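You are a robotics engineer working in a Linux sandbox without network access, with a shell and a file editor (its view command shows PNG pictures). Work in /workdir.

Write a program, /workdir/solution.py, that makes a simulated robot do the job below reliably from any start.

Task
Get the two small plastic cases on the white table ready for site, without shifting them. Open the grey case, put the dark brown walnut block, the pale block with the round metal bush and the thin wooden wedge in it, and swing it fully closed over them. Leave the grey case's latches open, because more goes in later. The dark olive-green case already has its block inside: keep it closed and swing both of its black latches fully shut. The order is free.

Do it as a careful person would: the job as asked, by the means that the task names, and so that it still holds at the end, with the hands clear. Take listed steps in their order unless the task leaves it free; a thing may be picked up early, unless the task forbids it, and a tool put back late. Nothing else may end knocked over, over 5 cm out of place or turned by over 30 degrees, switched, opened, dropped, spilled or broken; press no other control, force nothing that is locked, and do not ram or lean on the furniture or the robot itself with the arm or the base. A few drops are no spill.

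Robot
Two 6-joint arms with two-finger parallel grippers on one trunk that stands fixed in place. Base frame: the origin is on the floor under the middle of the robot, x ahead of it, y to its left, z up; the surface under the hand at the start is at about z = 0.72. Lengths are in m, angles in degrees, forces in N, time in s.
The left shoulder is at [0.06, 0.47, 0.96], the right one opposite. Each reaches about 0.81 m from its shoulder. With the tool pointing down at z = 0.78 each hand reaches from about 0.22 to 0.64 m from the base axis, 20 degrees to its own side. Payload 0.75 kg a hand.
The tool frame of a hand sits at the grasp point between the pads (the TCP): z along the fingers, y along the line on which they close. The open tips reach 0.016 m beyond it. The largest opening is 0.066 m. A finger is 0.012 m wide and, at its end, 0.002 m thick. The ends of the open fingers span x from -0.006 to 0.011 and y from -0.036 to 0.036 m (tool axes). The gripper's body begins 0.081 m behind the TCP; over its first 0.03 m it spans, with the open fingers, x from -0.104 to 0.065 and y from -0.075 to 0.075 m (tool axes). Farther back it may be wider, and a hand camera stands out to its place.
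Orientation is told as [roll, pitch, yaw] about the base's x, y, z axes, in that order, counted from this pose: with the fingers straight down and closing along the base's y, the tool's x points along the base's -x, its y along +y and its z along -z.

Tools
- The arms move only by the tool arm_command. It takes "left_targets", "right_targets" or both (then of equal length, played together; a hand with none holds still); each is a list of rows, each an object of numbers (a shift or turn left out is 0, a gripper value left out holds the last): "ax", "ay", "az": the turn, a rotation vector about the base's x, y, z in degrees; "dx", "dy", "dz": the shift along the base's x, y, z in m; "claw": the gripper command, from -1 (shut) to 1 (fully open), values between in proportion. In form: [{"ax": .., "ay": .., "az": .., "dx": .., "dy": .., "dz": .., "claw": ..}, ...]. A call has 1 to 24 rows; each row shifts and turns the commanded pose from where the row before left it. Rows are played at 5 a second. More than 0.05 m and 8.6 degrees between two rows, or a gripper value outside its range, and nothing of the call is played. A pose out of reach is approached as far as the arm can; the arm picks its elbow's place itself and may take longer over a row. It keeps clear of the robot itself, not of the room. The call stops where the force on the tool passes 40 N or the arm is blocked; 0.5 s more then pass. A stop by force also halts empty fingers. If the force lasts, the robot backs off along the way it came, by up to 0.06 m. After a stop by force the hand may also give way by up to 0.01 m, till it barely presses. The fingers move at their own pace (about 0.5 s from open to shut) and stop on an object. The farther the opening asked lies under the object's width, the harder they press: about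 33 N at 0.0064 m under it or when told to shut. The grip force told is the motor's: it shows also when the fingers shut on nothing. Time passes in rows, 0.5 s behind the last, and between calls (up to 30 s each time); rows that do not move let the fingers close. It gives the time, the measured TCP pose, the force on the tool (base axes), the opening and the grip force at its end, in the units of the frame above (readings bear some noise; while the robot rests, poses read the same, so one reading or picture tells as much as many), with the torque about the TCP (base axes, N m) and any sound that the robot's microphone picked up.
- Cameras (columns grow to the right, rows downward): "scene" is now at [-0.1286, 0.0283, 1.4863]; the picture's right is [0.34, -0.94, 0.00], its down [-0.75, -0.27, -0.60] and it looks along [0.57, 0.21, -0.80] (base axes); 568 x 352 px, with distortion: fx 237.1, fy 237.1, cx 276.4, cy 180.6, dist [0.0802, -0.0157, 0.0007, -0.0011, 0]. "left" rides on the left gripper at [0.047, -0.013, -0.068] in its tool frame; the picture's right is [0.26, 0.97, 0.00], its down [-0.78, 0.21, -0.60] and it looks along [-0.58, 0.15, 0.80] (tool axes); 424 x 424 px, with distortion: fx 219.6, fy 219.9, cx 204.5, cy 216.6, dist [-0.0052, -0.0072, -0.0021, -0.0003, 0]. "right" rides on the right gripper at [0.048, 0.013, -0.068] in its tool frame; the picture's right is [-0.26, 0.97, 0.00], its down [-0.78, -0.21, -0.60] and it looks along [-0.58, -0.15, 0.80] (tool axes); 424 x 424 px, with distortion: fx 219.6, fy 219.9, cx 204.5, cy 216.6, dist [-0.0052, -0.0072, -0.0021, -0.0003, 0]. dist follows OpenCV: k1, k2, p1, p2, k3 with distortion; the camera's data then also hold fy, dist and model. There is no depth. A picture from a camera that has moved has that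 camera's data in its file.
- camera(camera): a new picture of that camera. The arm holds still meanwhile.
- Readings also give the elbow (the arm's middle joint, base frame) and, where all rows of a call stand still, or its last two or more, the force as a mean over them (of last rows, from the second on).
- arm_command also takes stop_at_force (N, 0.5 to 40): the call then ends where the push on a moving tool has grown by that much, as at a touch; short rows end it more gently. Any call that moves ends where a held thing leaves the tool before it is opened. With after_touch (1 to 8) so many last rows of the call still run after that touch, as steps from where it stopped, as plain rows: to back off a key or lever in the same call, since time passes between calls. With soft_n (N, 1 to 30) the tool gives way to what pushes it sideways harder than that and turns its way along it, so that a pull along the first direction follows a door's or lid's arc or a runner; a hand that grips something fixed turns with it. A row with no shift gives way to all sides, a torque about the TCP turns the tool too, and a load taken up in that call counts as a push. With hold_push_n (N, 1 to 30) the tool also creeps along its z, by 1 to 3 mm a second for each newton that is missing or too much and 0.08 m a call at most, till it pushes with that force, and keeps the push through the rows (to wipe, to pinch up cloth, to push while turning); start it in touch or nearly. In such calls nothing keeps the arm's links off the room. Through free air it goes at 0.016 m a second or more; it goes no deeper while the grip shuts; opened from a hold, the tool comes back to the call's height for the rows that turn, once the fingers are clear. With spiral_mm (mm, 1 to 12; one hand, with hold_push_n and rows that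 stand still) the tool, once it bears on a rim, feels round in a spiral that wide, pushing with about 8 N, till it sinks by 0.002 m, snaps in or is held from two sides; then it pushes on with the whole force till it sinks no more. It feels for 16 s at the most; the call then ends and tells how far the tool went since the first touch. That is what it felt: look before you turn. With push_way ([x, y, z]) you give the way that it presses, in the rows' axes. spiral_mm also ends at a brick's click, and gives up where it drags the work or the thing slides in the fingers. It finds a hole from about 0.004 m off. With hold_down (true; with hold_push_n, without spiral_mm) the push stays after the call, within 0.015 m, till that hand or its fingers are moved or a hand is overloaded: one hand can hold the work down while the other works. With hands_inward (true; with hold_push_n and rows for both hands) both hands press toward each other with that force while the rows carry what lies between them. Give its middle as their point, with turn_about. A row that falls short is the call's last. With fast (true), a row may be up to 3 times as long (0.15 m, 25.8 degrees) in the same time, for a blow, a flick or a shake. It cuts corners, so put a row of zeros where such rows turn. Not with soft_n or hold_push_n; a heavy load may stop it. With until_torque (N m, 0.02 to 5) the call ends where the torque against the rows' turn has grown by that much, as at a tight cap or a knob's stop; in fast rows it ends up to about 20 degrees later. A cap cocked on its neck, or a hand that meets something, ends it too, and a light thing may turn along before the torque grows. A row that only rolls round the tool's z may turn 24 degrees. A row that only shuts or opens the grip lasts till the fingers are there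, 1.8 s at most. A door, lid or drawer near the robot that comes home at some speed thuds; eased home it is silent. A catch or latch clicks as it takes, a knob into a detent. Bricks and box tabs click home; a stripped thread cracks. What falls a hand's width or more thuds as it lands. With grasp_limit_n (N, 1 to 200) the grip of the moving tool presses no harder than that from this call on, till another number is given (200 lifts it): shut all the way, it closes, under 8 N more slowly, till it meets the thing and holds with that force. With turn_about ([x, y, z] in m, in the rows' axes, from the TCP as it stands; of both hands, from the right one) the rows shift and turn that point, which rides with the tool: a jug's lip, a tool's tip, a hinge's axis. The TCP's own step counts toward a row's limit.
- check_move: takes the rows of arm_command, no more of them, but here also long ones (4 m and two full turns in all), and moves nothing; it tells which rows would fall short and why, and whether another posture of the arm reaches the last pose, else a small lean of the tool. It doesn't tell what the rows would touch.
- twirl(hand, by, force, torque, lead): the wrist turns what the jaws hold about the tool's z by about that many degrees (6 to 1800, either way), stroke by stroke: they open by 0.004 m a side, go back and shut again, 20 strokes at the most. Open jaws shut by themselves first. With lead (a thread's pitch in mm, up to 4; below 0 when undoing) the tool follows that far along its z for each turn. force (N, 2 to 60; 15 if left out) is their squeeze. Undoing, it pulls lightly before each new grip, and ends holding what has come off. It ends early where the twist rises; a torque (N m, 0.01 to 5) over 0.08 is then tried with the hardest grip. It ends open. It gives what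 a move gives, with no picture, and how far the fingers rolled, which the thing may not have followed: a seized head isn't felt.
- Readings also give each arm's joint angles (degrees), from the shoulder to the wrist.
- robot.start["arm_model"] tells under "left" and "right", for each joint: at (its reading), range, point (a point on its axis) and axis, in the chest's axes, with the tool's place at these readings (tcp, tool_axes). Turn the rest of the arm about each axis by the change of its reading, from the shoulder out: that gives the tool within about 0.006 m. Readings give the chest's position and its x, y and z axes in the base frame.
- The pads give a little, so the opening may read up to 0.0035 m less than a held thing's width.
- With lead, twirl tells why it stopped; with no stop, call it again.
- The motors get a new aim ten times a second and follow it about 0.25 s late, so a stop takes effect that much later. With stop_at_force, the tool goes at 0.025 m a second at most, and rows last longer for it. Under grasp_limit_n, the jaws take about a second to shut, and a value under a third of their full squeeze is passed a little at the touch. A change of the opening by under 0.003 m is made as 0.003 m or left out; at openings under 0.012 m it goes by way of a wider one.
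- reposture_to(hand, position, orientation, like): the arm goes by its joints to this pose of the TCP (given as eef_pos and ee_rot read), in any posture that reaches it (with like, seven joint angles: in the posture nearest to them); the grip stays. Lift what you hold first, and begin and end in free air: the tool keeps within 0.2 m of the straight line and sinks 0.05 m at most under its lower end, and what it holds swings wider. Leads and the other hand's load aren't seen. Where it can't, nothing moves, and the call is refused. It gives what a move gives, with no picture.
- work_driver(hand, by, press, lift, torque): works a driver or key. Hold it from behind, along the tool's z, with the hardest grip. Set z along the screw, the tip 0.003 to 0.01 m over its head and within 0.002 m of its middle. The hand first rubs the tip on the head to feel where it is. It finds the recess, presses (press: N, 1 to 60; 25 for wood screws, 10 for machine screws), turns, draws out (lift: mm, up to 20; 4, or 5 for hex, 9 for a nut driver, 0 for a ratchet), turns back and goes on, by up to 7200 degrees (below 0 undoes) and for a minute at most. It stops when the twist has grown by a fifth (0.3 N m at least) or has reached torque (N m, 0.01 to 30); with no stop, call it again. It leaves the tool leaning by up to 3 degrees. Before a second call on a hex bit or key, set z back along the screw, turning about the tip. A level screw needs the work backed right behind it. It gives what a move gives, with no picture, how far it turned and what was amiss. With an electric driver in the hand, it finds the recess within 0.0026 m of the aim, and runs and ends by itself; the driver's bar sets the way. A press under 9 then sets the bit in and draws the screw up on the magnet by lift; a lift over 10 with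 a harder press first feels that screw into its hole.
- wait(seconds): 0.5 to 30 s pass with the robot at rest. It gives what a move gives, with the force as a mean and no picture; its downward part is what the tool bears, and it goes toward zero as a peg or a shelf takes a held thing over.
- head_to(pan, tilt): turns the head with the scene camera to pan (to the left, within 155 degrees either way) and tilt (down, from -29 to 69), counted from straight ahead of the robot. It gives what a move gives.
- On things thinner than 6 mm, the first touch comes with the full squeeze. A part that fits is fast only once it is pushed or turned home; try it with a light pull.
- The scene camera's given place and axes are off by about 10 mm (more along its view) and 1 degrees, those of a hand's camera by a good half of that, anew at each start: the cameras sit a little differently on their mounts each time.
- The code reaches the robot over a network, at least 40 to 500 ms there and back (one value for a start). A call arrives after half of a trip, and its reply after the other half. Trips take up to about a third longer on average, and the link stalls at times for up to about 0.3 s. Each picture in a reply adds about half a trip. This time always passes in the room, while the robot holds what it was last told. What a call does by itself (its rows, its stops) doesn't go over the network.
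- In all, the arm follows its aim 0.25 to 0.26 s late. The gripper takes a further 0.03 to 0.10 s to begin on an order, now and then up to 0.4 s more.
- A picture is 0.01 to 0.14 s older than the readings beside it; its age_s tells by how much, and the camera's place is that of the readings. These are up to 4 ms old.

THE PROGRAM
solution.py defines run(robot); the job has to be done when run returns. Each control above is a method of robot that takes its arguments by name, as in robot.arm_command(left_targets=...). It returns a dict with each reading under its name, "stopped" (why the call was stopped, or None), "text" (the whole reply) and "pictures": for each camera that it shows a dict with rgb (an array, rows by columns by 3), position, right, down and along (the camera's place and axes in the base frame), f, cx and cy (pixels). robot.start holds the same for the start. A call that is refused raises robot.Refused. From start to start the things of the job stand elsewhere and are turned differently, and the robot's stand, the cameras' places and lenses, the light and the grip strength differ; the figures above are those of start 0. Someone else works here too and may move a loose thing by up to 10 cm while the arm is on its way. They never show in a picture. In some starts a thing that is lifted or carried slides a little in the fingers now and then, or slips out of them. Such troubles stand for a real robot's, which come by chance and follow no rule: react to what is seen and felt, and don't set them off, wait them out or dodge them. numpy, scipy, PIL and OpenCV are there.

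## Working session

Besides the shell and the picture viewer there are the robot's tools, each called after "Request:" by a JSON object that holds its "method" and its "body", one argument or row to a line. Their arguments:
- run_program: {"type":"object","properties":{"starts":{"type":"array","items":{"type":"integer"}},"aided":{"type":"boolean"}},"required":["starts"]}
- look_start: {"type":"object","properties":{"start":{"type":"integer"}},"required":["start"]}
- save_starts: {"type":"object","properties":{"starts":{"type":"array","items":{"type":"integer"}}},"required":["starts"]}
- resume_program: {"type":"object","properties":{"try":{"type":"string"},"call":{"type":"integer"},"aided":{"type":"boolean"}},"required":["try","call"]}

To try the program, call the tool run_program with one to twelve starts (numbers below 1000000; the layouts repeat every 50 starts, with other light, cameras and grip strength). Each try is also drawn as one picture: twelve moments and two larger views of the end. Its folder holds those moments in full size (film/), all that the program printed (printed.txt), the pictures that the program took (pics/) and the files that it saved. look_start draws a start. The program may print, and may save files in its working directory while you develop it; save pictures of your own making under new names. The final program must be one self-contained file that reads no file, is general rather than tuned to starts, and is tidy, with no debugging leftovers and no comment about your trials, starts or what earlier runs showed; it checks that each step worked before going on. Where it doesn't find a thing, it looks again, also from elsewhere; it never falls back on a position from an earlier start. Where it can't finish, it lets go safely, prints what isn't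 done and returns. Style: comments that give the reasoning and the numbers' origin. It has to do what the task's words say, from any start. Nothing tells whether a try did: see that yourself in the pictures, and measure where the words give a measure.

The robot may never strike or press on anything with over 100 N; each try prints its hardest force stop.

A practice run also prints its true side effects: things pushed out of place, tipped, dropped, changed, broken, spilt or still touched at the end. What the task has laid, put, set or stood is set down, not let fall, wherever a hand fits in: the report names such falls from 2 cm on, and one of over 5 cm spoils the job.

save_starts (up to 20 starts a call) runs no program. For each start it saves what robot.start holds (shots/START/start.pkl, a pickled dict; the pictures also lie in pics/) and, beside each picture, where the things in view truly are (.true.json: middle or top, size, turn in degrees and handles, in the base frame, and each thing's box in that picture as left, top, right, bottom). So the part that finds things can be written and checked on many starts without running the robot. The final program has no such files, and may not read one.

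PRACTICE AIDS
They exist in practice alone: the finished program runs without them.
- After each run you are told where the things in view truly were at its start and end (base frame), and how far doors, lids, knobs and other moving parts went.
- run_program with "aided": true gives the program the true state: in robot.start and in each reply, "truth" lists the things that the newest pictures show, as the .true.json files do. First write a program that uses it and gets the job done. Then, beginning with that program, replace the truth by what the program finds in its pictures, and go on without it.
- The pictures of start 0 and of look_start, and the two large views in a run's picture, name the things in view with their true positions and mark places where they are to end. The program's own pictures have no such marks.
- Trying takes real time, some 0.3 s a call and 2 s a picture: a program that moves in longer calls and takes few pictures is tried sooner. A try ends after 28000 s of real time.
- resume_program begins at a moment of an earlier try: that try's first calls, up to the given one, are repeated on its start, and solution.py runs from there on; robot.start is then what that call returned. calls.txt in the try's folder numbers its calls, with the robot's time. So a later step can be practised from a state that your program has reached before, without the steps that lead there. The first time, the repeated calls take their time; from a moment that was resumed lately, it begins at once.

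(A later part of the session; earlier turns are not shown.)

View /workdir/runs/038_start38/film.png

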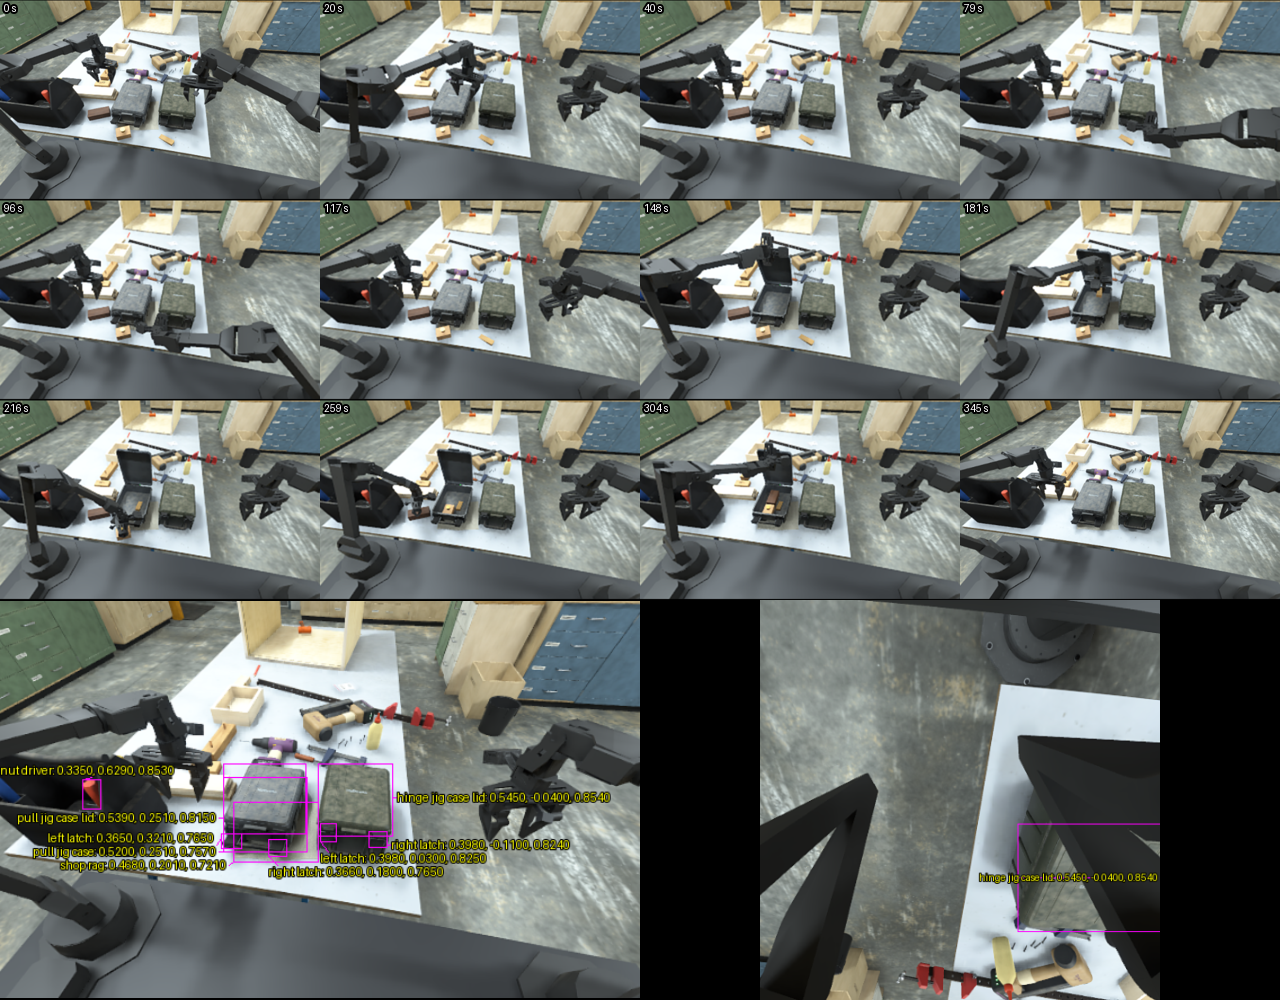

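Request:
{"method": "run_program", "body": {
  "starts": [40,41,42,43,44,45,46,47,48,49],
  "aided": false
}}

```text
start 40: the program ran to its end; ended at 422 s after 239 calls; force stops 0; side effects: none; picture: runs/039_start40/film.png
truly, at the start (base frame, m): rough walnut block middle [0.437, 0.359, 0.74], turned 177.0 degrees; bushed block middle [0.359, 0.246, 0.741], turned 93.0 degrees; left latch middle [0.424, -0.07, 0.804], turned to 70.0 degrees (shut 0.0, open 70.0); right latch middle [0.424, -0.211, 0.804], turned to 70.0 degrees (shut 0.0, open 70.0); oak wedge middle [0.35, 0.04, 0.729], turned 90.0 degrees; left latch middle [0.413, 0.224, 0.765], turned to 70.0 degrees (shut 0.0, open 70.0); brass bush middle [0.359, 0.246, 0.765], slid to 0.0 (shut 0.0, open 0.016); right latch middle [0.415, 0.083, 0.765], turned to 70.0 degrees (shut 0.0, open 70.0); pull jig case lid middle [0.587, 0.155, 0.815], turned to -0.0 degrees (shut 0.0, open 105.0); shop rag middle [0.518, 0.101, 0.721], its own corners [[0.664, -0.01, 0.721], [0.622, 0.244, 0.721], [0.382, 0.21, 0.721], [0.423, -0.046, 0.721]], 100% lying open; pull jig case middle [0.569, 0.155, 0.757], turned -90.0 degrees; nut driver middle [0.385, 0.529, 0.853], turned 90.0 degrees; hinge jig case lid middle [0.598, -0.14, 0.854], turned to -0.0 degrees (shut 0.0, open 105.0)
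truly, at the end (base frame, m): left latch middle [0.451, -0.07, 0.825], turned to 0.1 degrees (shut 0.0, open 70.0); right latch middle [0.451, -0.211, 0.824], turned to 0.0 degrees (shut 0.0, open 70.0); nut driver middle [0.385, 0.529, 0.853], turned 90.0 degrees; left latch middle [0.412, 0.224, 0.765], turned to 70.0 degrees (shut 0.0, open 70.0); right latch middle [0.412, 0.084, 0.765], turned to 70.0 degrees (shut 0.0, open 70.0); hinge jig case lid middle [0.598, -0.14, 0.854], turned to -0.0 degrees (shut 0.0, open 105.0); tool tote middle [0.449, 0.661, 0.888], turned 90.0 degrees; pull jig case lid middle [0.586, 0.154, 0.815], turned to -0.0 degrees (shut 0.0, open 105.0); screwdriver middle [0.503, 0.662, 0.74], turned 90.0 degrees; pull jig case middle [0.567, 0.154, 0.757], turned -90.0 degrees; hinge jig case middle [0.579, -0.14, 0.776], turned -90.0 degrees
truly, parts that move: left latch turns from 0 (shut) to 70 (open) degrees: 70 at the start, 0.1 to 70 on the way, 0.1 at the end; right latch turns from 0 (shut) to 70 (open) degrees: 70 at the start, 0 to 70 on the way, 0 at the end; left latch turns from 0 (shut) to 70 (open) degrees: 70 at the start, 70 to 70 on the way, 70 at the end; brass bush slides from 0 (shut) to 16 (open) mm: 0 at the start, 0 to 0 on the way, 0 at the end; right latch turns from 0 (shut) to 70 (open) degrees: 70 at the start, 70 to 70 on the way, 70 at the end; pull jig case lid turns from 0 (shut) to 105 (open) degrees: -0 at the start, -0 to 82.3 on the way, -0 at the end; hinge jig case lid turns from 0 (shut) to 105 (open) degrees: -0 at the start, -0 to -0 on the way, -0 at the end; right latch turns from 0 (shut) to 70 (open) degrees: 70 at the start, 70 to 70 on the way, 70 at the end
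A step failed: the left arm was stopped: stopped in row 8 (left hand): the held thing left the tool; the commanded pose is now the measured one.
Done.

start 41: the program ran to its end; ended at 550 s after 277 calls; force stops 0; side effects: oak wedge was let fall 5 cm into its place; picture: runs/039_start41/film.png
truly, at the start (base frame, m): rough walnut block middle [0.339, 0.457, 0.74], turned 170.0 degrees; bushed block middle [0.306, 0.292, 0.741], turned 104.0 degrees; left latch middle [0.374, 0.03, 0.804], turned to 70.0 degrees (shut 0.0, open 70.0); right latch middle [0.374, -0.11, 0.804], turned to 70.0 degrees (shut 0.0, open 70.0); oak wedge middle [0.299, 0.176, 0.729], turned -102.0 degrees; hinge jig case lid middle [0.548, -0.04, 0.854], turned to -0.0 degrees (shut 0.0, open 105.0); left latch middle [0.363, 0.324, 0.765], turned to 70.0 degrees (shut 0.0, open 70.0); pull jig case lid middle [0.537, 0.255, 0.815], turned to -0.0 degrees (shut 0.0, open 105.0); brass bush middle [0.305, 0.292, 0.765], slid to 0.0 (shut 0.0, open 0.016); hinge jig case middle [0.529, -0.04, 0.776], turned -90.0 degrees; right latch middle [0.364, 0.183, 0.765], turned to 70.0 degrees (shut 0.0, open 70.0); pull jig case middle [0.519, 0.255, 0.757], turned -90.0 degrees; nut driver middle [0.335, 0.629, 0.853], turned 90.0 degrees; shop rag middle [0.468, 0.201, 0.721], its own corners [[0.613, 0.09, 0.721], [0.572, 0.345, 0.721], [0.332, 0.31, 0.721], [0.373, 0.055, 0.721]], 100% lying open; battery pack middle [0.712, 0.31, 0.758], turned 90.0 degrees; plywood strip middle [0.583, 0.644, 0.765], turned 95.0 degrees
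truly, at the end (base frame, m): left latch middle [0.401, 0.03, 0.825], turned to 0.1 degrees (shut 0.0, open 70.0); right latch middle [0.401, -0.111, 0.824], turned to 0.0 degrees (shut 0.0, open 70.0); left latch middle [0.362, 0.323, 0.765], turned to 70.0 degrees (shut 0.0, open 70.0); nut driver middle [0.335, 0.629, 0.853], turned 90.0 degrees; right latch middle [0.364, 0.182, 0.765], turned to 70.0 degrees (shut 0.0, open 70.0); pull jig case lid middle [0.537, 0.255, 0.815], turned to -0.0 degrees (shut 0.0, open 105.0); pull jig case middle [0.518, 0.255, 0.757], turned -89.0 degrees; shop rag middle [0.468, 0.201, 0.721], its own corners [[0.613, 0.09, 0.721], [0.572, 0.345, 0.721], [0.332, 0.31, 0.721], [0.373, 0.054, 0.721]], 100% lying open; hinge jig case lid middle [0.548, -0.04, 0.854], turned to -0.0 degrees (shut 0.0, open 105.0)
truly, parts that move: left latch turns from 0 (shut) to 70 (open) degrees: 70 at the start, 0.1 to 70 on the way, 0.1 at the end; right latch turns from 0 (shut) to 70 (open) degrees: 70 at the start, 0 to 70 on the way, 0 at the end; hinge jig case lid turns from 0 (shut) to 105 (open) degrees: -0 at the start, -0 to -0 on the way, -0 at the end; left latch turns from 0 (shut) to 70 (open) degrees: 70 at the start, 70 to 70 on the way, 70 at the end; pull jig case lid turns from 0 (shut) to 105 (open) degrees: -0 at the start, -0 to 82 on the way, -0 at the end; brass bush slides from 0 (shut) to 16 (open) mm: 0 at the start, 0 to 0 on the way, 0 at the end; right latch turns from 0 (shut) to 70 (open) degrees: 70 at the start, 70 to 70 on the way, 70 at the end; right latch turns from 0 (shut) to 70 (open) degrees: 0.1 at the start, 0.1 to 0.1 on the way, 0.1 at the end
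A step failed: the left arm was stopped: stopped in row 7 (left hand): the held thing left the tool; the commanded pose is now the measured one.
A step failed: the left arm was stopped: stopped in row 17 (left hand): the held thing left the tool; the commanded pose is now the measured one.
A step failed: there is no room to grasp the wedge.
A step failed: the wedge fell into the case, and there is no room to lift it and set it down.
Done.

start 42: the program ran to its end; ended at 381 s after 208 calls; force stops 0; side effects: none; picture: runs/039_start42/film.png
truly, at the start (base frame, m): rough walnut block middle [0.396, 0.341, 0.74], turned -160.0 degrees; bushed block middle [0.353, 0.175, 0.741], turned 111.0 degrees; left latch middle [0.424, -0.07, 0.804], turned to 70.0 degrees (shut 0.0, open 70.0); right latch middle [0.424, -0.211, 0.804], turned to 70.0 degrees (shut 0.0, open 70.0); oak wedge middle [0.35, 0.04, 0.729], turned 90.0 degrees; brass bush middle [0.352, 0.175, 0.765], slid to 0.0 (shut 0.0, open 0.016); right latch middle [0.414, 0.083, 0.765], turned to 70.0 degrees (shut 0.0, open 70.0); left latch middle [0.413, 0.224, 0.765], turned to 70.0 degrees (shut 0.0, open 70.0); pull jig case lid middle [0.587, 0.155, 0.815], turned to -0.0 degrees (shut 0.0, open 105.0); shop rag middle [0.518, 0.101, 0.721], its own corners [[0.664, -0.01, 0.721], [0.622, 0.245, 0.721], [0.382, 0.21, 0.721], [0.423, -0.046, 0.721]], 100% lying open; pull jig case middle [0.569, 0.155, 0.757], turned -90.0 degrees; hinge jig case lid middle [0.598, -0.14, 0.854], turned to -0.0 degrees (shut 0.0, open 105.0); hinge jig case middle [0.579, -0.14, 0.776], turned -90.0 degrees; nut driver middle [0.385, 0.529, 0.853], turned 90.0 degrees
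truly, at the end (base frame, m): left latch middle [0.451, -0.07, 0.825], turned to 0.1 degrees (shut 0.0, open 70.0); right latch middle [0.451, -0.211, 0.824], turned to 0.0 degrees (shut 0.0, open 70.0); nut driver middle [0.385, 0.529, 0.853], turned 90.0 degrees; left latch middle [0.411, 0.222, 0.765], turned to 70.0 degrees (shut 0.0, open 70.0); right latch middle [0.413, 0.081, 0.765], turned to 70.0 degrees (shut 0.0, open 70.0); hinge jig case lid middle [0.598, -0.14, 0.854], turned to -0.0 degrees (shut 0.0, open 105.0); tool tote middle [0.449, 0.661, 0.888], turned 90.0 degrees; pull jig case lid middle [0.586, 0.154, 0.815], turned to -0.0 degrees (shut 0.0, open 105.0); screwdriver middle [0.503, 0.662, 0.74], turned 90.0 degrees; pull jig case middle [0.567, 0.153, 0.757], turned -89.0 degrees; hinge jig case middle [0.579, -0.14, 0.776], turned -90.0 degrees; shop rag middle [0.518, 0.101, 0.721], its own corners [[0.664, -0.01, 0.721], [0.622, 0.245, 0.721], [0.382, 0.21, 0.721], [0.423, -0.046, 0.721]], 100% lying open
truly, parts that move: left latch turns from 0 (shut) to 70 (open) degrees: 70 at the start, 0.1 to 70 on the way, 0.1 at the end; right latch turns from 0 (shut) to 70 (open) degrees: 70 at the start, 0 to 70 on the way, 0 at the end; brass bush slides from 0 (shut) to 16 (open) mm: 0 at the start, 0 to 0 on the way, 0 at the end; right latch turns from 0 (shut) to 70 (open) degrees: 70 at the start, 70 to 70 on the way, 70 at the end; left latch turns from 0 (shut) to 70 (open) degrees: 70 at the start, 70 to 70 on the way, 70 at the end; pull jig case lid turns from 0 (shut) to 105 (open) degrees: -0 at the start, -0 to 82.2 on the way, -0 at the end; hinge jig case lid turns from 0 (shut) to 105 (open) degrees: -0 at the start,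 -0 to -0 on the way, -0 at the end; right latch turns from 0 (shut) to 70 (open) degrees: 70 at the start, 70 to 70 on the way, 70 at the end
Done.

start 43: the program ran to its end; ended at 362 s after 206 calls; force stops 0; side effects: none; picture: runs/039_start43/film.png
truly, at the start (base frame, m): rough walnut block middle [0.356, 0.349, 0.74], turned -49.0 degrees; bushed block middle [0.355, 0.2, 0.741], turned 90.0 degrees; left latch middle [0.424, -0.07, 0.804], turned to 70.0 degrees (shut 0.0, open 70.0); right latch middle [0.424, -0.21, 0.804], turned to 70.0 degrees (shut 0.0, open 70.0); oak wedge middle [0.359, 0.044, 0.729], turned 81.0 degrees; hinge jig case lid middle [0.598, -0.14, 0.854], turned to -0.0 degrees (shut 0.0, open 105.0); right latch middle [0.414, 0.083, 0.765], turned to 70.0 degrees (shut 0.0, open 70.0); brass bush middle [0.354, 0.2, 0.765], slid to 0.0 (shut 0.0, open 0.016); left latch middle [0.413, 0.224, 0.765], turned to 70.0 degrees (shut 0.0, open 70.0); hinge jig case middle [0.579, -0.14, 0.776], turned -90.0 degrees; pull jig case lid middle [0.587, 0.155, 0.815], turned to -0.0 degrees (shut 0.0, open 105.0); shop rag middle [0.518, 0.101, 0.721], its own corners [[0.664, -0.01, 0.721], [0.622, 0.245, 0.721], [0.382, 0.21, 0.721], [0.423, -0.045, 0.721]], 100% lying open; pull jig case middle [0.569, 0.155, 0.757], turned -90.0 degrees; nut driver middle [0.385, 0.529, 0.853], turned 90.0 degrees
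truly, at the end (base frame, m): left latch middle [0.451, -0.07, 0.825], turned to 0.1 degrees (shut 0.0, open 70.0); right latch middle [0.451, -0.211, 0.824], turned to 0.0 degrees (shut 0.0, open 70.0); nut driver middle [0.385, 0.529, 0.853], turned 90.0 degrees; left latch middle [0.413, 0.222, 0.765], turned to 70.0 degrees (shut 0.0, open 70.0); right latch middle [0.415, 0.081, 0.765], turned to 70.0 degrees (shut 0.0, open 70.0); hinge jig case lid middle [0.598, -0.14, 0.854], turned to -0.0 degrees (shut 0.0, open 105.0); tool tote middle [0.448, 0.662, 0.888], turned 90.0 degrees; pull jig case lid middle [0.588, 0.154, 0.815], turned to -0.0 degrees (shut 0.0, open 105.0); screwdriver middle [0.502, 0.663, 0.74], turned 90.0 degrees; pull jig case middle [0.569, 0.154, 0.757], turned -89.0 degrees; hinge jig case middle [0.58, -0.14, 0.776], turned -90.0 degrees
truly, parts that move: left latch turns from 0 (shut) to 70 (open) degrees: 70 at the start, 0.1 to 70 on the way, 0.1 at the end; right latch turns from 0 (shut) to 70 (open) degrees: 70 at the start, 0 to 70 on the way, 0 at the end; hinge jig case lid turns from 0 (shut) to 105 (open) degrees: -0 at the start, -0 to -0 on the way, -0 at the end; right latch turns from 0 (shut) to 70 (open) degrees: 70 at the start, 70 to 70 on the way, 70 at the end; brass bush slides from 0 (shut) to 16 (open) mm: 0 at the start, 0 to 0 on the way, 0 at the end; left latch turns from 0 (shut) to 70 (open) degrees: 70 at the start, 70 to 70 on the way, 70 at the end; pull jig case lid turns from 0 (shut) to 105 (open) degrees: -0 at the start, -0 to 82.3 on the way, -0 at the end; right latch turns from 0 (shut) to 70 (open) degrees: 70 at the start, 70 to 70 on the way, 70 at the end
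Done.

start 44: the program ran to its end; ended at 611 s after 291 calls; force stops 0; side effects: jig case lid was changed; picture: runs/039_start44/film.png
truly, at the start (base frame, m): rough walnut block middle [0.39, 0.405, 0.74], turned 151.0 degrees; bushed block middle [0.355, 0.25, 0.741], turned 90.0 degrees; left latch middle [0.424, -0.02, 0.804], turned to 70.0 degrees (shut 0.0, open 70.0); right latch middle [0.424, -0.161, 0.804], turned to 70.0 degrees (shut 0.0, open 70.0); oak wedge middle [0.362, 0.119, 0.729], turned -92.0 degrees; brass bush middle [0.354, 0.25, 0.765], slid to 0.0 (shut 0.0, open 0.016); right latch middle [0.415, 0.133, 0.765], turned to 70.0 degrees (shut 0.0, open 70.0); left latch middle [0.414, 0.274, 0.765], turned to 70.0 degrees (shut 0.0, open 70.0); hinge jig case lid middle [0.598, -0.09, 0.854], turned to -0.0 degrees (shut 0.0, open 105.0); pull jig case lid middle [0.587, 0.205, 0.815], turned to -0.0 degrees (shut 0.0, open 105.0); shop rag middle [0.518, 0.151, 0.721], its own corners [[0.664, 0.04, 0.721], [0.622, 0.295, 0.721], [0.382, 0.26, 0.721], [0.423, 0.004, 0.721]], 100% lying open; nut driver middle [0.385, 0.579, 0.853], turned 90.0 degrees
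truly, at the end (base frame, m): rough walnut block middle [0.632, 0.228, 0.746], turned 1.0 degrees; pull jig case inside top [0.59, 0.205, 0.726], turned -89.0 degrees; bushed block middle [0.523, 0.226, 0.747], turned 2.0 degrees; left latch middle [0.45, -0.02, 0.825], turned to 0.1 degrees (shut 0.0, open 70.0); right latch middle [0.45, -0.161, 0.824], turned to 0.0 degrees (shut 0.0, open 70.0); oak wedge middle [0.362, 0.119, 0.729], turned -92.0 degrees; nut driver middle [0.385, 0.579, 0.853], turned 90.0 degrees; left latch middle [0.413, 0.272, 0.766], turned to 70.0 degrees (shut 0.0, open 70.0); brass bush middle [0.523, 0.226, 0.771], slid to 0.0 (shut 0.0, open 0.016); right latch middle [0.416, 0.132, 0.766], turned to 70.0 degrees (shut 0.0, open 70.0); hinge jig case lid middle [0.597, -0.091, 0.854], turned to -0.0 degrees (shut 0.0, open 105.0); pull jig case middle [0.569, 0.205, 0.757], turned -89.0 degrees; shop rag middle [0.518, 0.151, 0.721], its own corners [[0.664, 0.04, 0.721], [0.622, 0.295, 0.721], [0.382, 0.26, 0.721], [0.423, 0.004, 0.721]], 100% lying open; tool tote middle [0.449, 0.711, 0.888], turned 90.0 degrees
truly, parts that move: left latch turns from 0 (shut) to 70 (open) degrees: 70 at the start, 70 to 70 on the way, 70 at the end; right latch turns from 0 (shut) to 70 (open) degrees: 70 at the start, 15.7 to 70 on the way, 15.7 at the end; brass bush slides from 0 (shut) to 16 (open) mm: 0 at the start, 0 to 0 on the way, 0 at the end; right latch turns from 0 (shut) to 70 (open) degrees: 70 at the start, 70 to 70 on the way, 70 at the end; left latch turns from 0 (shut) to 70 (open) degrees: 70 at the start, 70 to 70 on the way, 70 at the end; hinge jig case lid turns from 0 (shut) to 105 (open) degrees: -0 at the start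, -0 to -0 on the way, -0 at the end; pull jig case lid turns from 0 (shut) to 105 (open) degrees: -0 at the start, -0 to 81.2 on the way, 81.2 at the end; right latch turns from 0 (shut) to 70 (open) degrees: 12 at the start, 12 to 12 on the way, 12 at the end
A step failed: the left arm was stopped: stopped in row 8 (left hand): the held thing left the tool; the commanded pose is now the measured one.
A step failed: there is no room to grasp the wedge.
A step failed: there is no room to grasp the wedge.
A step failed: there is no room to grasp the wedge.
A step failed: there is no room to grasp the wedge.
A step failed: there is no room to grasp the wedge.
A step failed: there is no room to grasp the wedge.
A step failed: there is no room to grasp the wedge.
Not done: the wedge is not in the grey case; the grey case is not closed.

start 45: the program ran to its end; ended at 393 s after 214 calls; force stops 0; side effects: none; picture: runs/039_start45/film.png
truly, at the start (base frame, m): rough walnut block middle [0.434, 0.397, 0.74], turned 32.0 degrees; bushed block middle [0.313, 0.231, 0.741], turned 89.0 degrees; left latch middle [0.374, -0.02, 0.804], turned to 70.0 degrees (shut 0.0, open 70.0); right latch middle [0.374, -0.161, 0.804], turned to 70.0 degrees (shut 0.0, open 70.0); oak wedge middle [0.3, 0.09, 0.729], turned 90.0 degrees; hinge jig case lid middle [0.548, -0.09, 0.854], turned to -0.0 degrees (shut 0.0, open 105.0); hinge jig case middle [0.529, -0.09, 0.776], turned -90.0 degrees; right latch middle [0.365, 0.133, 0.765], turned to 70.0 degrees (shut 0.0, open 70.0); brass bush middle [0.312, 0.231, 0.766], slid to 0.0 (shut 0.0, open 0.016); left latch middle [0.364, 0.274, 0.765], turned to 69.7 degrees (shut 0.0, open 70.0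); pull jig case lid middle [0.537, 0.205, 0.815], turned to -0.0 degrees (shut 0.0, open 105.0); shop rag middle [0.468, 0.151, 0.721], its own corners [[0.613, 0.04, 0.721], [0.572, 0.295, 0.721], [0.332, 0.26, 0.721], [0.373, 0.004, 0.721]], 100% lying open; pull jig case middle [0.519, 0.205, 0.757], turned -90.0 degrees
truly, at the end (base frame, m): left latch middle [0.401, -0.02, 0.825], turned to 0.1 degrees (shut 0.0, open 70.0); right latch middle [0.401, -0.161, 0.824], turned to 0.0 degrees (shut 0.0, open 70.0); nut driver middle [0.335, 0.579, 0.853], turned 90.0 degrees; left latch middle [0.364, 0.273, 0.765], turned to 70.0 degrees (shut 0.0, open 70.0); right latch middle [0.365, 0.132, 0.765], turned to 70.0 degrees (shut 0.0, open 70.0); pull jig case lid middle [0.538, 0.204, 0.815], turned to -0.0 degrees (shut 0.0, open 105.0); hinge jig case lid middle [0.548, -0.09, 0.854], turned to -0.0 degrees (shut 0.0, open 105.0); pull jig case middle [0.519, 0.204, 0.757], turned -90.0 degrees; shop rag middle [0.468, 0.151, 0.721], its own corners [[0.613, 0.04, 0.721], [0.572, 0.295, 0.721], [0.332, 0.26, 0.721], [0.373, 0.004, 0.721]], 100% lying open; tool tote middle [0.399, 0.711, 0.888], turned 90.0 degrees; hinge jig case middle [0.529, -0.09, 0.776], turned -90.0 degrees; screwdriver middle [0.453, 0.712, 0.74], turned 90.0 degrees
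truly, parts that move: left latch turns from 0 (shut) to 70 (open) degrees: 70 at the start, 0.1 to 70 on the way, 0.1 at the end; right latch turns from 0 (shut) to 70 (open) degrees: 70 at the start, 0 to 70 on the way, 0 at the end; hinge jig case lid turns from 0 (shut) to 105 (open) degrees: -0 at the start, -0 to -0 on the way, -0 at the end; right latch turns from 0 (shut) to 70 (open) degrees: 70 at the start, 70 to 70 on the way, 70 at the end; brass bush slides from 0 (shut) to 16 (open) mm: 0 at the start, 0 to 0 on the way, 0 at the end; left latch turns from 0 (shut) to 70 (open) degrees: 69.7 at the start, 69.7 to 69.7 on the way, 69.7 at the end; pull jig case lid turns from 0 (shut) to 105 (open) degrees: -0 at the start, -0 to 81.4 on the way, -0 at the end; right latch turns from 0 (shut) to 70 (open) degrees: 70 at the start, 70 to 70 on the way, 70 at the end
Done.

start 46: the program ran to its end; ended at 393 s after 204 calls; force stops 0; side effects: none; picture: runs/039_start46/film.png
truly, at the start (base frame, m): rough walnut block middle [0.342, 0.402, 0.74], turned 96.0 degrees; bushed block middle [0.306, 0.197, 0.74], turned -87.0 degrees; left latch middle [0.374, -0.02, 0.804], turned to 70.0 degrees (shut 0.0, open 70.0); right latch middle [0.374, -0.161, 0.804], turned to 70.0 degrees (shut 0.0, open 70.0); oak wedge middle [0.3, 0.09, 0.729], turned 90.0 degrees; left latch middle [0.363, 0.274, 0.765], turned to 70.0 degrees (shut 0.0, open 70.0); brass bush middle [0.306, 0.197, 0.765], slid to 0.0 (shut 0.0, open 0.016); pull jig case lid middle [0.537, 0.205, 0.815], turned to -0.0 degrees (shut 0.0, open 105.0); right latch middle [0.364, 0.133, 0.765], turned to 70.0 degrees (shut 0.0, open 70.0); hinge jig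 case lid middle [0.548, -0.09, 0.854], turned to -0.0 degrees (shut 0.0, open 105.0); pull jig case middle [0.519, 0.205, 0.757], turned -90.0 degrees; shop rag middle [0.468, 0.151, 0.721], its own corners [[0.614, 0.04, 0.721], [0.572, 0.295, 0.721], [0.332, 0.26, 0.721], [0.373, 0.004, 0.721]], 100% lying open; nut driver middle [0.335, 0.579, 0.853], turned 90.0 degrees; hinge jig case middle [0.529, -0.09, 0.776], turned -90.0 degrees
truly, at the end (base frame, m): left latch middle [0.401, -0.02, 0.825], turned to 0.1 degrees (shut 0.0, open 70.0); right latch middle [0.401, -0.161, 0.824], turned to 0.0 degrees (shut 0.0, open 70.0); nut driver middle [0.335, 0.579, 0.853], turned 90.0 degrees; left latch middle [0.363, 0.273, 0.765], turned to 70.0 degrees (shut 0.0, open 70.0); right latch middle [0.363, 0.133, 0.765], turned to 70.0 degrees (shut 0.0, open 70.0); pull jig case lid middle [0.536, 0.204, 0.815], turned to -0.0 degrees (shut 0.0, open 105.0); hinge jig case lid middle [0.548, -0.091, 0.854], turned to -0.0 degrees (shut 0.0, open 105.0); pull jig case middle [0.518, 0.204, 0.757], turned -90.0 degrees; shop rag middle [0.468, 0.151, 0.721], its own corners [[0.614, 0.04, 0.721], [0.572, 0.295, 0.721], [0.332, 0.26, 0.721], [0.373, 0.004, 0.721]], 100% lying open; tool tote middle [0.399, 0.711, 0.888], turned 90.0 degrees; hinge jig case middle [0.529, -0.09, 0.776], turned -90.0 degrees; screwdriver middle [0.453, 0.712, 0.74], turned 90.0 degrees; plywood strip middle [0.583, 0.593, 0.765], turned 95.0 degrees
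truly, parts that move: left latch turns from 0 (shut) to 70 (open) degrees: 70 at the start, 0.1 to 70 on the way, 0.1 at the end; right latch turns from 0 (shut) to 70 (open) degrees: 70 at the start, 0 to 70 on the way, 0 at the end; left latch turns from 0 (shut) to 70 (open) degrees: 70 at the start, 70 to 70 on the way, 70 at the end; brass bush slides from 0 (shut) to 16 (open) mm: 0 at the start, 0 to 0 on the way, 0 at the end; pull jig case lid turns from 0 (shut) to 105 (open) degrees: -0 at the start, -0 to 81.9 on the way, -0 at the end; right latch turns from 0 (shut) to 70 (open) degrees: 70 at the start, 70 to 70 on the way, 70 at the end; hinge jig case lid turns from 0 (shut) to 105 (open) degrees: -0 at the start, -0 to -0 on the way, -0 at the end; right latch turns from 0 (shut) to 70 (open) degrees: 70 at the start, 70 to 70 on the way, 70 at the end
Done.

start 47: the program ran to its end; ended at 363 s after 197 calls; force stops 0; side effects: none; picture: runs/039_start47/film.png
truly, at the start (base frame, m): rough walnut block middle [0.415, 0.358, 0.74], turned 126.0 degrees; bushed block middle [0.36, 0.164, 0.741], turned -77.0 degrees; left latch middle [0.424, -0.07, 0.804], turned to 70.0 degrees (shut 0.0, open 70.0); right latch middle [0.424, -0.211, 0.804], turned to 70.0 degrees (shut 0.0, open 70.0); oak wedge middle [0.362, 0.012, 0.729], turned -92.0 degrees; brass bush middle [0.359, 0.164, 0.765], slid to 0.0 (shut 0.0, open 0.016); right latch middle [0.414, 0.083, 0.765], turned to 70.0 degrees (shut 0.0, open 70.0); left latch middle [0.413, 0.224, 0.765], turned to 70.0 degrees (shut 0.0, open 70.0); hinge jig case lid middle [0.598, -0.14, 0.854], turned to -0.0 degrees (shut 0.0, open 105.0); pull jig case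 lid middle [0.587, 0.155, 0.815], turned to -0.0 degrees (shut 0.0, open 105.0); shop rag middle [0.518, 0.101, 0.721], its own corners [[0.664, -0.01, 0.721], [0.622, 0.245, 0.721], [0.382, 0.21, 0.721], [0.423, -0.046, 0.721]], 100% lying open; pull jig case middle [0.569, 0.155, 0.757], turned -90.0 degrees; hinge jig case middle [0.579, -0.14, 0.776], turned -90.0 degrees; nut driver middle [0.385, 0.529, 0.853], turned 90.0 degrees; battery pack middle [0.762, 0.21, 0.758], turned 90.0 degrees
truly, at the end (base frame, m): left latch middle [0.451, -0.07, 0.825], turned to 0.1 degrees (shut 0.0, open 70.0); right latch middle [0.451, -0.211, 0.824], turned to 0.0 degrees (shut 0.0, open 70.0); nut driver middle [0.385, 0.529, 0.853], turned 90.0 degrees; left latch middle [0.412, 0.225, 0.765], turned to 70.0 degrees (shut 0.0, open 70.0); right latch middle [0.412, 0.084, 0.765], turned to 70.0 degrees (shut 0.0, open 70.0); hinge jig case lid middle [0.598, -0.14, 0.854], turned to -0.0 degrees (shut 0.0, open 105.0); tool tote middle [0.449, 0.661, 0.888], turned 90.0 degrees; pull jig case lid middle [0.586, 0.155, 0.815], turned to -0.0 degrees (shut 0.0, open 105.0); screwdriver middle [0.503, 0.662, 0.74], turned 90.0 degrees; hinge jig case middle [0.579, -0.14, 0.776], turned -90.0 degrees; pull jig case middle [0.567, 0.155, 0.757], turned -90.0 degrees
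truly, parts that move: left latch turns from 0 (shut) to 70 (open) degrees: 70 at the start, 0.1 to 70 on the way, 0.1 at the end; right latch turns from 0 (shut) to 70 (open) degrees: 70 at the start, 0 to 70 on the way, 0 at the end; brass bush slides from 0 (shut) to 16 (open) mm: 0 at the start, 0 to 0 on the way, 0 at the end; right latch turns from 0 (shut) to 70 (open) degrees: 70 at the start, 70 to 70 on the way, 70 at the end; left latch turns from 0 (shut) to 70 (open) degrees: 70 at the start, 70 to 70 on the way, 70 at the end; hinge jig case lid turns from 0 (shut) to 105 (open) degrees: -0 at the start, -0 to -0 on the way, -0 at the end; pull jig case lid turns from 0 (shut) to 105 (open) degrees: -0 at the start, -0 to 82.1 on the way, -0 at the end; right latch turns from 0 (shut) to 70 (open) degrees: 70 at the start, 70 to 70 on the way, 70 at the end
Done.

start 48: the program ran to its end; ended at 359 s after 217 calls; force stops 0; side effects: none; picture: runs/039_start48/film.png
truly, at the start (base frame, m): rough walnut block middle [0.385, 0.384, 0.74], turned 148.0 degrees; bushed block middle [0.355, 0.21, 0.741], turned 109.0 degrees; left latch middle [0.424, -0.02, 0.804], turned to 70.0 degrees (shut 0.0, open 70.0); right latch middle [0.424, -0.161, 0.804], turned to 70.0 degrees (shut 0.0, open 70.0); oak wedge middle [0.35, 0.09, 0.729], turned 90.0 degrees; hinge jig case lid middle [0.598, -0.09, 0.854], turned to -0.0 degrees (shut 0.0, open 105.0); brass bush middle [0.354, 0.21, 0.765], slid to 0.0 (shut 0.0, open 0.016); right latch middle [0.414, 0.133, 0.765], turned to 70.0 degrees (shut 0.0, open 70.0); hinge jig case middle [0.579, -0.09, 0.776], turned -90.0 degrees; left latch middle [0.414, 0.274, 0.765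], turned to 70.0 degrees (shut 0.0, open 70.0); pull jig case lid middle [0.587, 0.205, 0.815], turned to -0.0 degrees (shut 0.0, open 105.0); shop rag middle [0.518, 0.151, 0.721], its own corners [[0.664, 0.04, 0.721], [0.622, 0.295, 0.721], [0.382, 0.26, 0.721], [0.423, 0.004, 0.721]], 100% lying open; pull jig case middle [0.569, 0.205, 0.757], turned -90.0 degrees
truly, at the end (base frame, m): left latch middle [0.451, -0.02, 0.825], turned to 0.1 degrees (shut 0.0, open 70.0); right latch middle [0.451, -0.161, 0.824], turned to 0.0 degrees (shut 0.0, open 70.0); nut driver middle [0.385, 0.579, 0.853], turned 90.0 degrees; left latch middle [0.414, 0.273, 0.765], turned to 70.0 degrees (shut 0.0, open 70.0); right latch middle [0.415, 0.132, 0.765], turned to 70.0 degrees (shut 0.0, open 70.0); pull jig case lid middle [0.588, 0.204, 0.815], turned to -0.0 degrees (shut 0.0, open 105.0); hinge jig case lid middle [0.598, -0.09, 0.854], turned to -0.0 degrees (shut 0.0, open 105.0); pull jig case middle [0.569, 0.204, 0.757], turned -89.0 degrees; shop rag middle [0.518, 0.151, 0.721], its own corners [[0.664, 0.04, 0.721], [0.622, 0.295, 0.721], [0.382, 0.26, 0.721], [0.423, 0.004, 0.721]], 100% lying open; tool tote middle [0.449, 0.711, 0.888], turned 90.0 degrees
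truly, parts that move: left latch turns from 0 (shut) to 70 (open) degrees: 70 at the start, 0.1 to 70 on the way, 0.1 at the end; right latch turns from 0 (shut) to 70 (open) degrees: 70 at the start, 0 to 70 on the way, 0 at the end; hinge jig case lid turns from 0 (shut) to 105 (open) degrees: -0 at the start, -0 to -0 on the way, -0 at the end; brass bush slides from 0 (shut) to 16 (open) mm: 0 at the start, 0 to 0 on the way, 0 at the end; right latch turns from 0 (shut) to 70 (open) degrees: 70 at the start, 70 to 70 on the way, 70 at the end; left latch turns from 0 (shut) to 70 (open) degrees: 70 at the start, 70 to 70 on the way, 70 at the end; pull jig case lid turns from 0 (shut) to 105 (open) degrees: -0 at the start, -0 to 81.6 on the way, -0 at the end; right latch turns from 0 (shut) to 70 (open) degrees: 70 at the start, 70 to 70 on the way, 70 at the end
Done.

start 49: the program ran to its end; ended at 358 s after 212 calls; force stops 0; side effects: none; picture: runs/039_start49/film.png
truly, at the start (base frame, m): rough walnut block middle [0.41, 0.408, 0.74], turned -57.0 degrees; bushed block middle [0.305, 0.25, 0.741], turned 90.0 degrees; left latch middle [0.374, -0.02, 0.804], turned to 70.0 degrees (shut 0.0, open 70.0); right latch middle [0.374, -0.16, 0.804], turned to 70.0 degrees (shut 0.0, open 70.0); oak wedge middle [0.3, 0.09, 0.729], turned 90.0 degrees; hinge jig case lid middle [0.548, -0.09, 0.854], turned to -0.0 degrees (shut 0.0, open 105.0); hinge jig case middle [0.529, -0.09, 0.776], turned -90.0 degrees; brass bush middle [0.304, 0.25, 0.765], slid to 0.0 (shut 0.0, open 0.016); right latch middle [0.364, 0.133, 0.765], turned to 70.0 degrees (shut 0.0, open 70.0); left latch middle [0.363, 0.274, 0.765],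 turned to 70.0 degrees (shut 0.0, open 70.0); pull jig case lid middle [0.537, 0.205, 0.815], turned to -0.0 degrees (shut 0.0, open 105.0); shop rag middle [0.468, 0.151, 0.721], its own corners [[0.613, 0.04, 0.721], [0.572, 0.295, 0.721], [0.332, 0.26, 0.721], [0.373, 0.005, 0.721]], 100% lying open; pull jig case middle [0.519, 0.205, 0.757], turned -90.0 degrees; nut driver middle [0.335, 0.579, 0.853], turned 90.0 degrees
truly, at the end (base frame, m): left latch middle [0.401, -0.02, 0.825], turned to 0.1 degrees (shut 0.0, open 70.0); right latch middle [0.401, -0.161, 0.824], turned to 0.0 degrees (shut 0.0, open 70.0); nut driver middle [0.335, 0.579, 0.853], turned 90.0 degrees; left latch middle [0.364, 0.274, 0.765], turned to 70.0 degrees (shut 0.0, open 70.0); right latch middle [0.364, 0.133, 0.765], turned to 70.0 degrees (shut 0.0, open 70.0); pull jig case lid middle [0.537, 0.204, 0.815], turned to -0.0 degrees (shut 0.0, open 105.0); hinge jig case lid middle [0.548, -0.09, 0.854], turned to -0.0 degrees (shut 0.0, open 105.0); pull jig case middle [0.519, 0.204, 0.757], turned -90.0 degrees; shop rag middle [0.468, 0.151, 0.721], its own corners [[0.614, 0.04, 0.721], [0.572, 0.295, 0.721], [0.332, 0.26, 0.721], [0.373, 0.005, 0.721]], 100% lying open; tool tote middle [0.398, 0.712, 0.888], turned 90.0 degrees; hinge jig case middle [0.53, -0.09, 0.776], turned -90.0 degrees; screwdriver middle [0.42, 0.713, 0.74], turned 90.0 degrees; screwdriver middle [0.452, 0.713, 0.74], turned 90.0 degrees; plywood strip middle [0.583, 0.594, 0.765], turned 95.0 degrees
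truly, parts that move: left latch turns from 0 (shut) to 70 (open) degrees: 70 at the start, 0.1 to 70 on the way, 0.1 at the end; right latch turns from 0 (shut) to 70 (open) degrees: 70 at the start, 0 to 70 on the way, 0 at the end; hinge jig case lid turns from 0 (shut) to 105 (open) degrees: -0 at the start, -0 to -0 on the way, -0 at the end; brass bush slides from 0 (shut) to 16 (open) mm: 0 at the start, 0 to 0 on the way, 0 at the end; right latch turns from 0 (shut) to 70 (open) degrees: 70 at the start, 70 to 70 on the way, 70 at the end; left latch turns from 0 (shut) to 70 (open) degrees: 70 at the start, 70 to 70 on the way, 70 at the end; pull jig case lid turns from 0 (shut) to 105 (open) degrees: -0 at the start, -0 to 82.4 on the way, -0 at the end; right latch turns from 0 (shut) to 70 (open) degrees: 0.1 at the start, 0.1 to 0.1 on the way, 0.1 at the end
Done.
```

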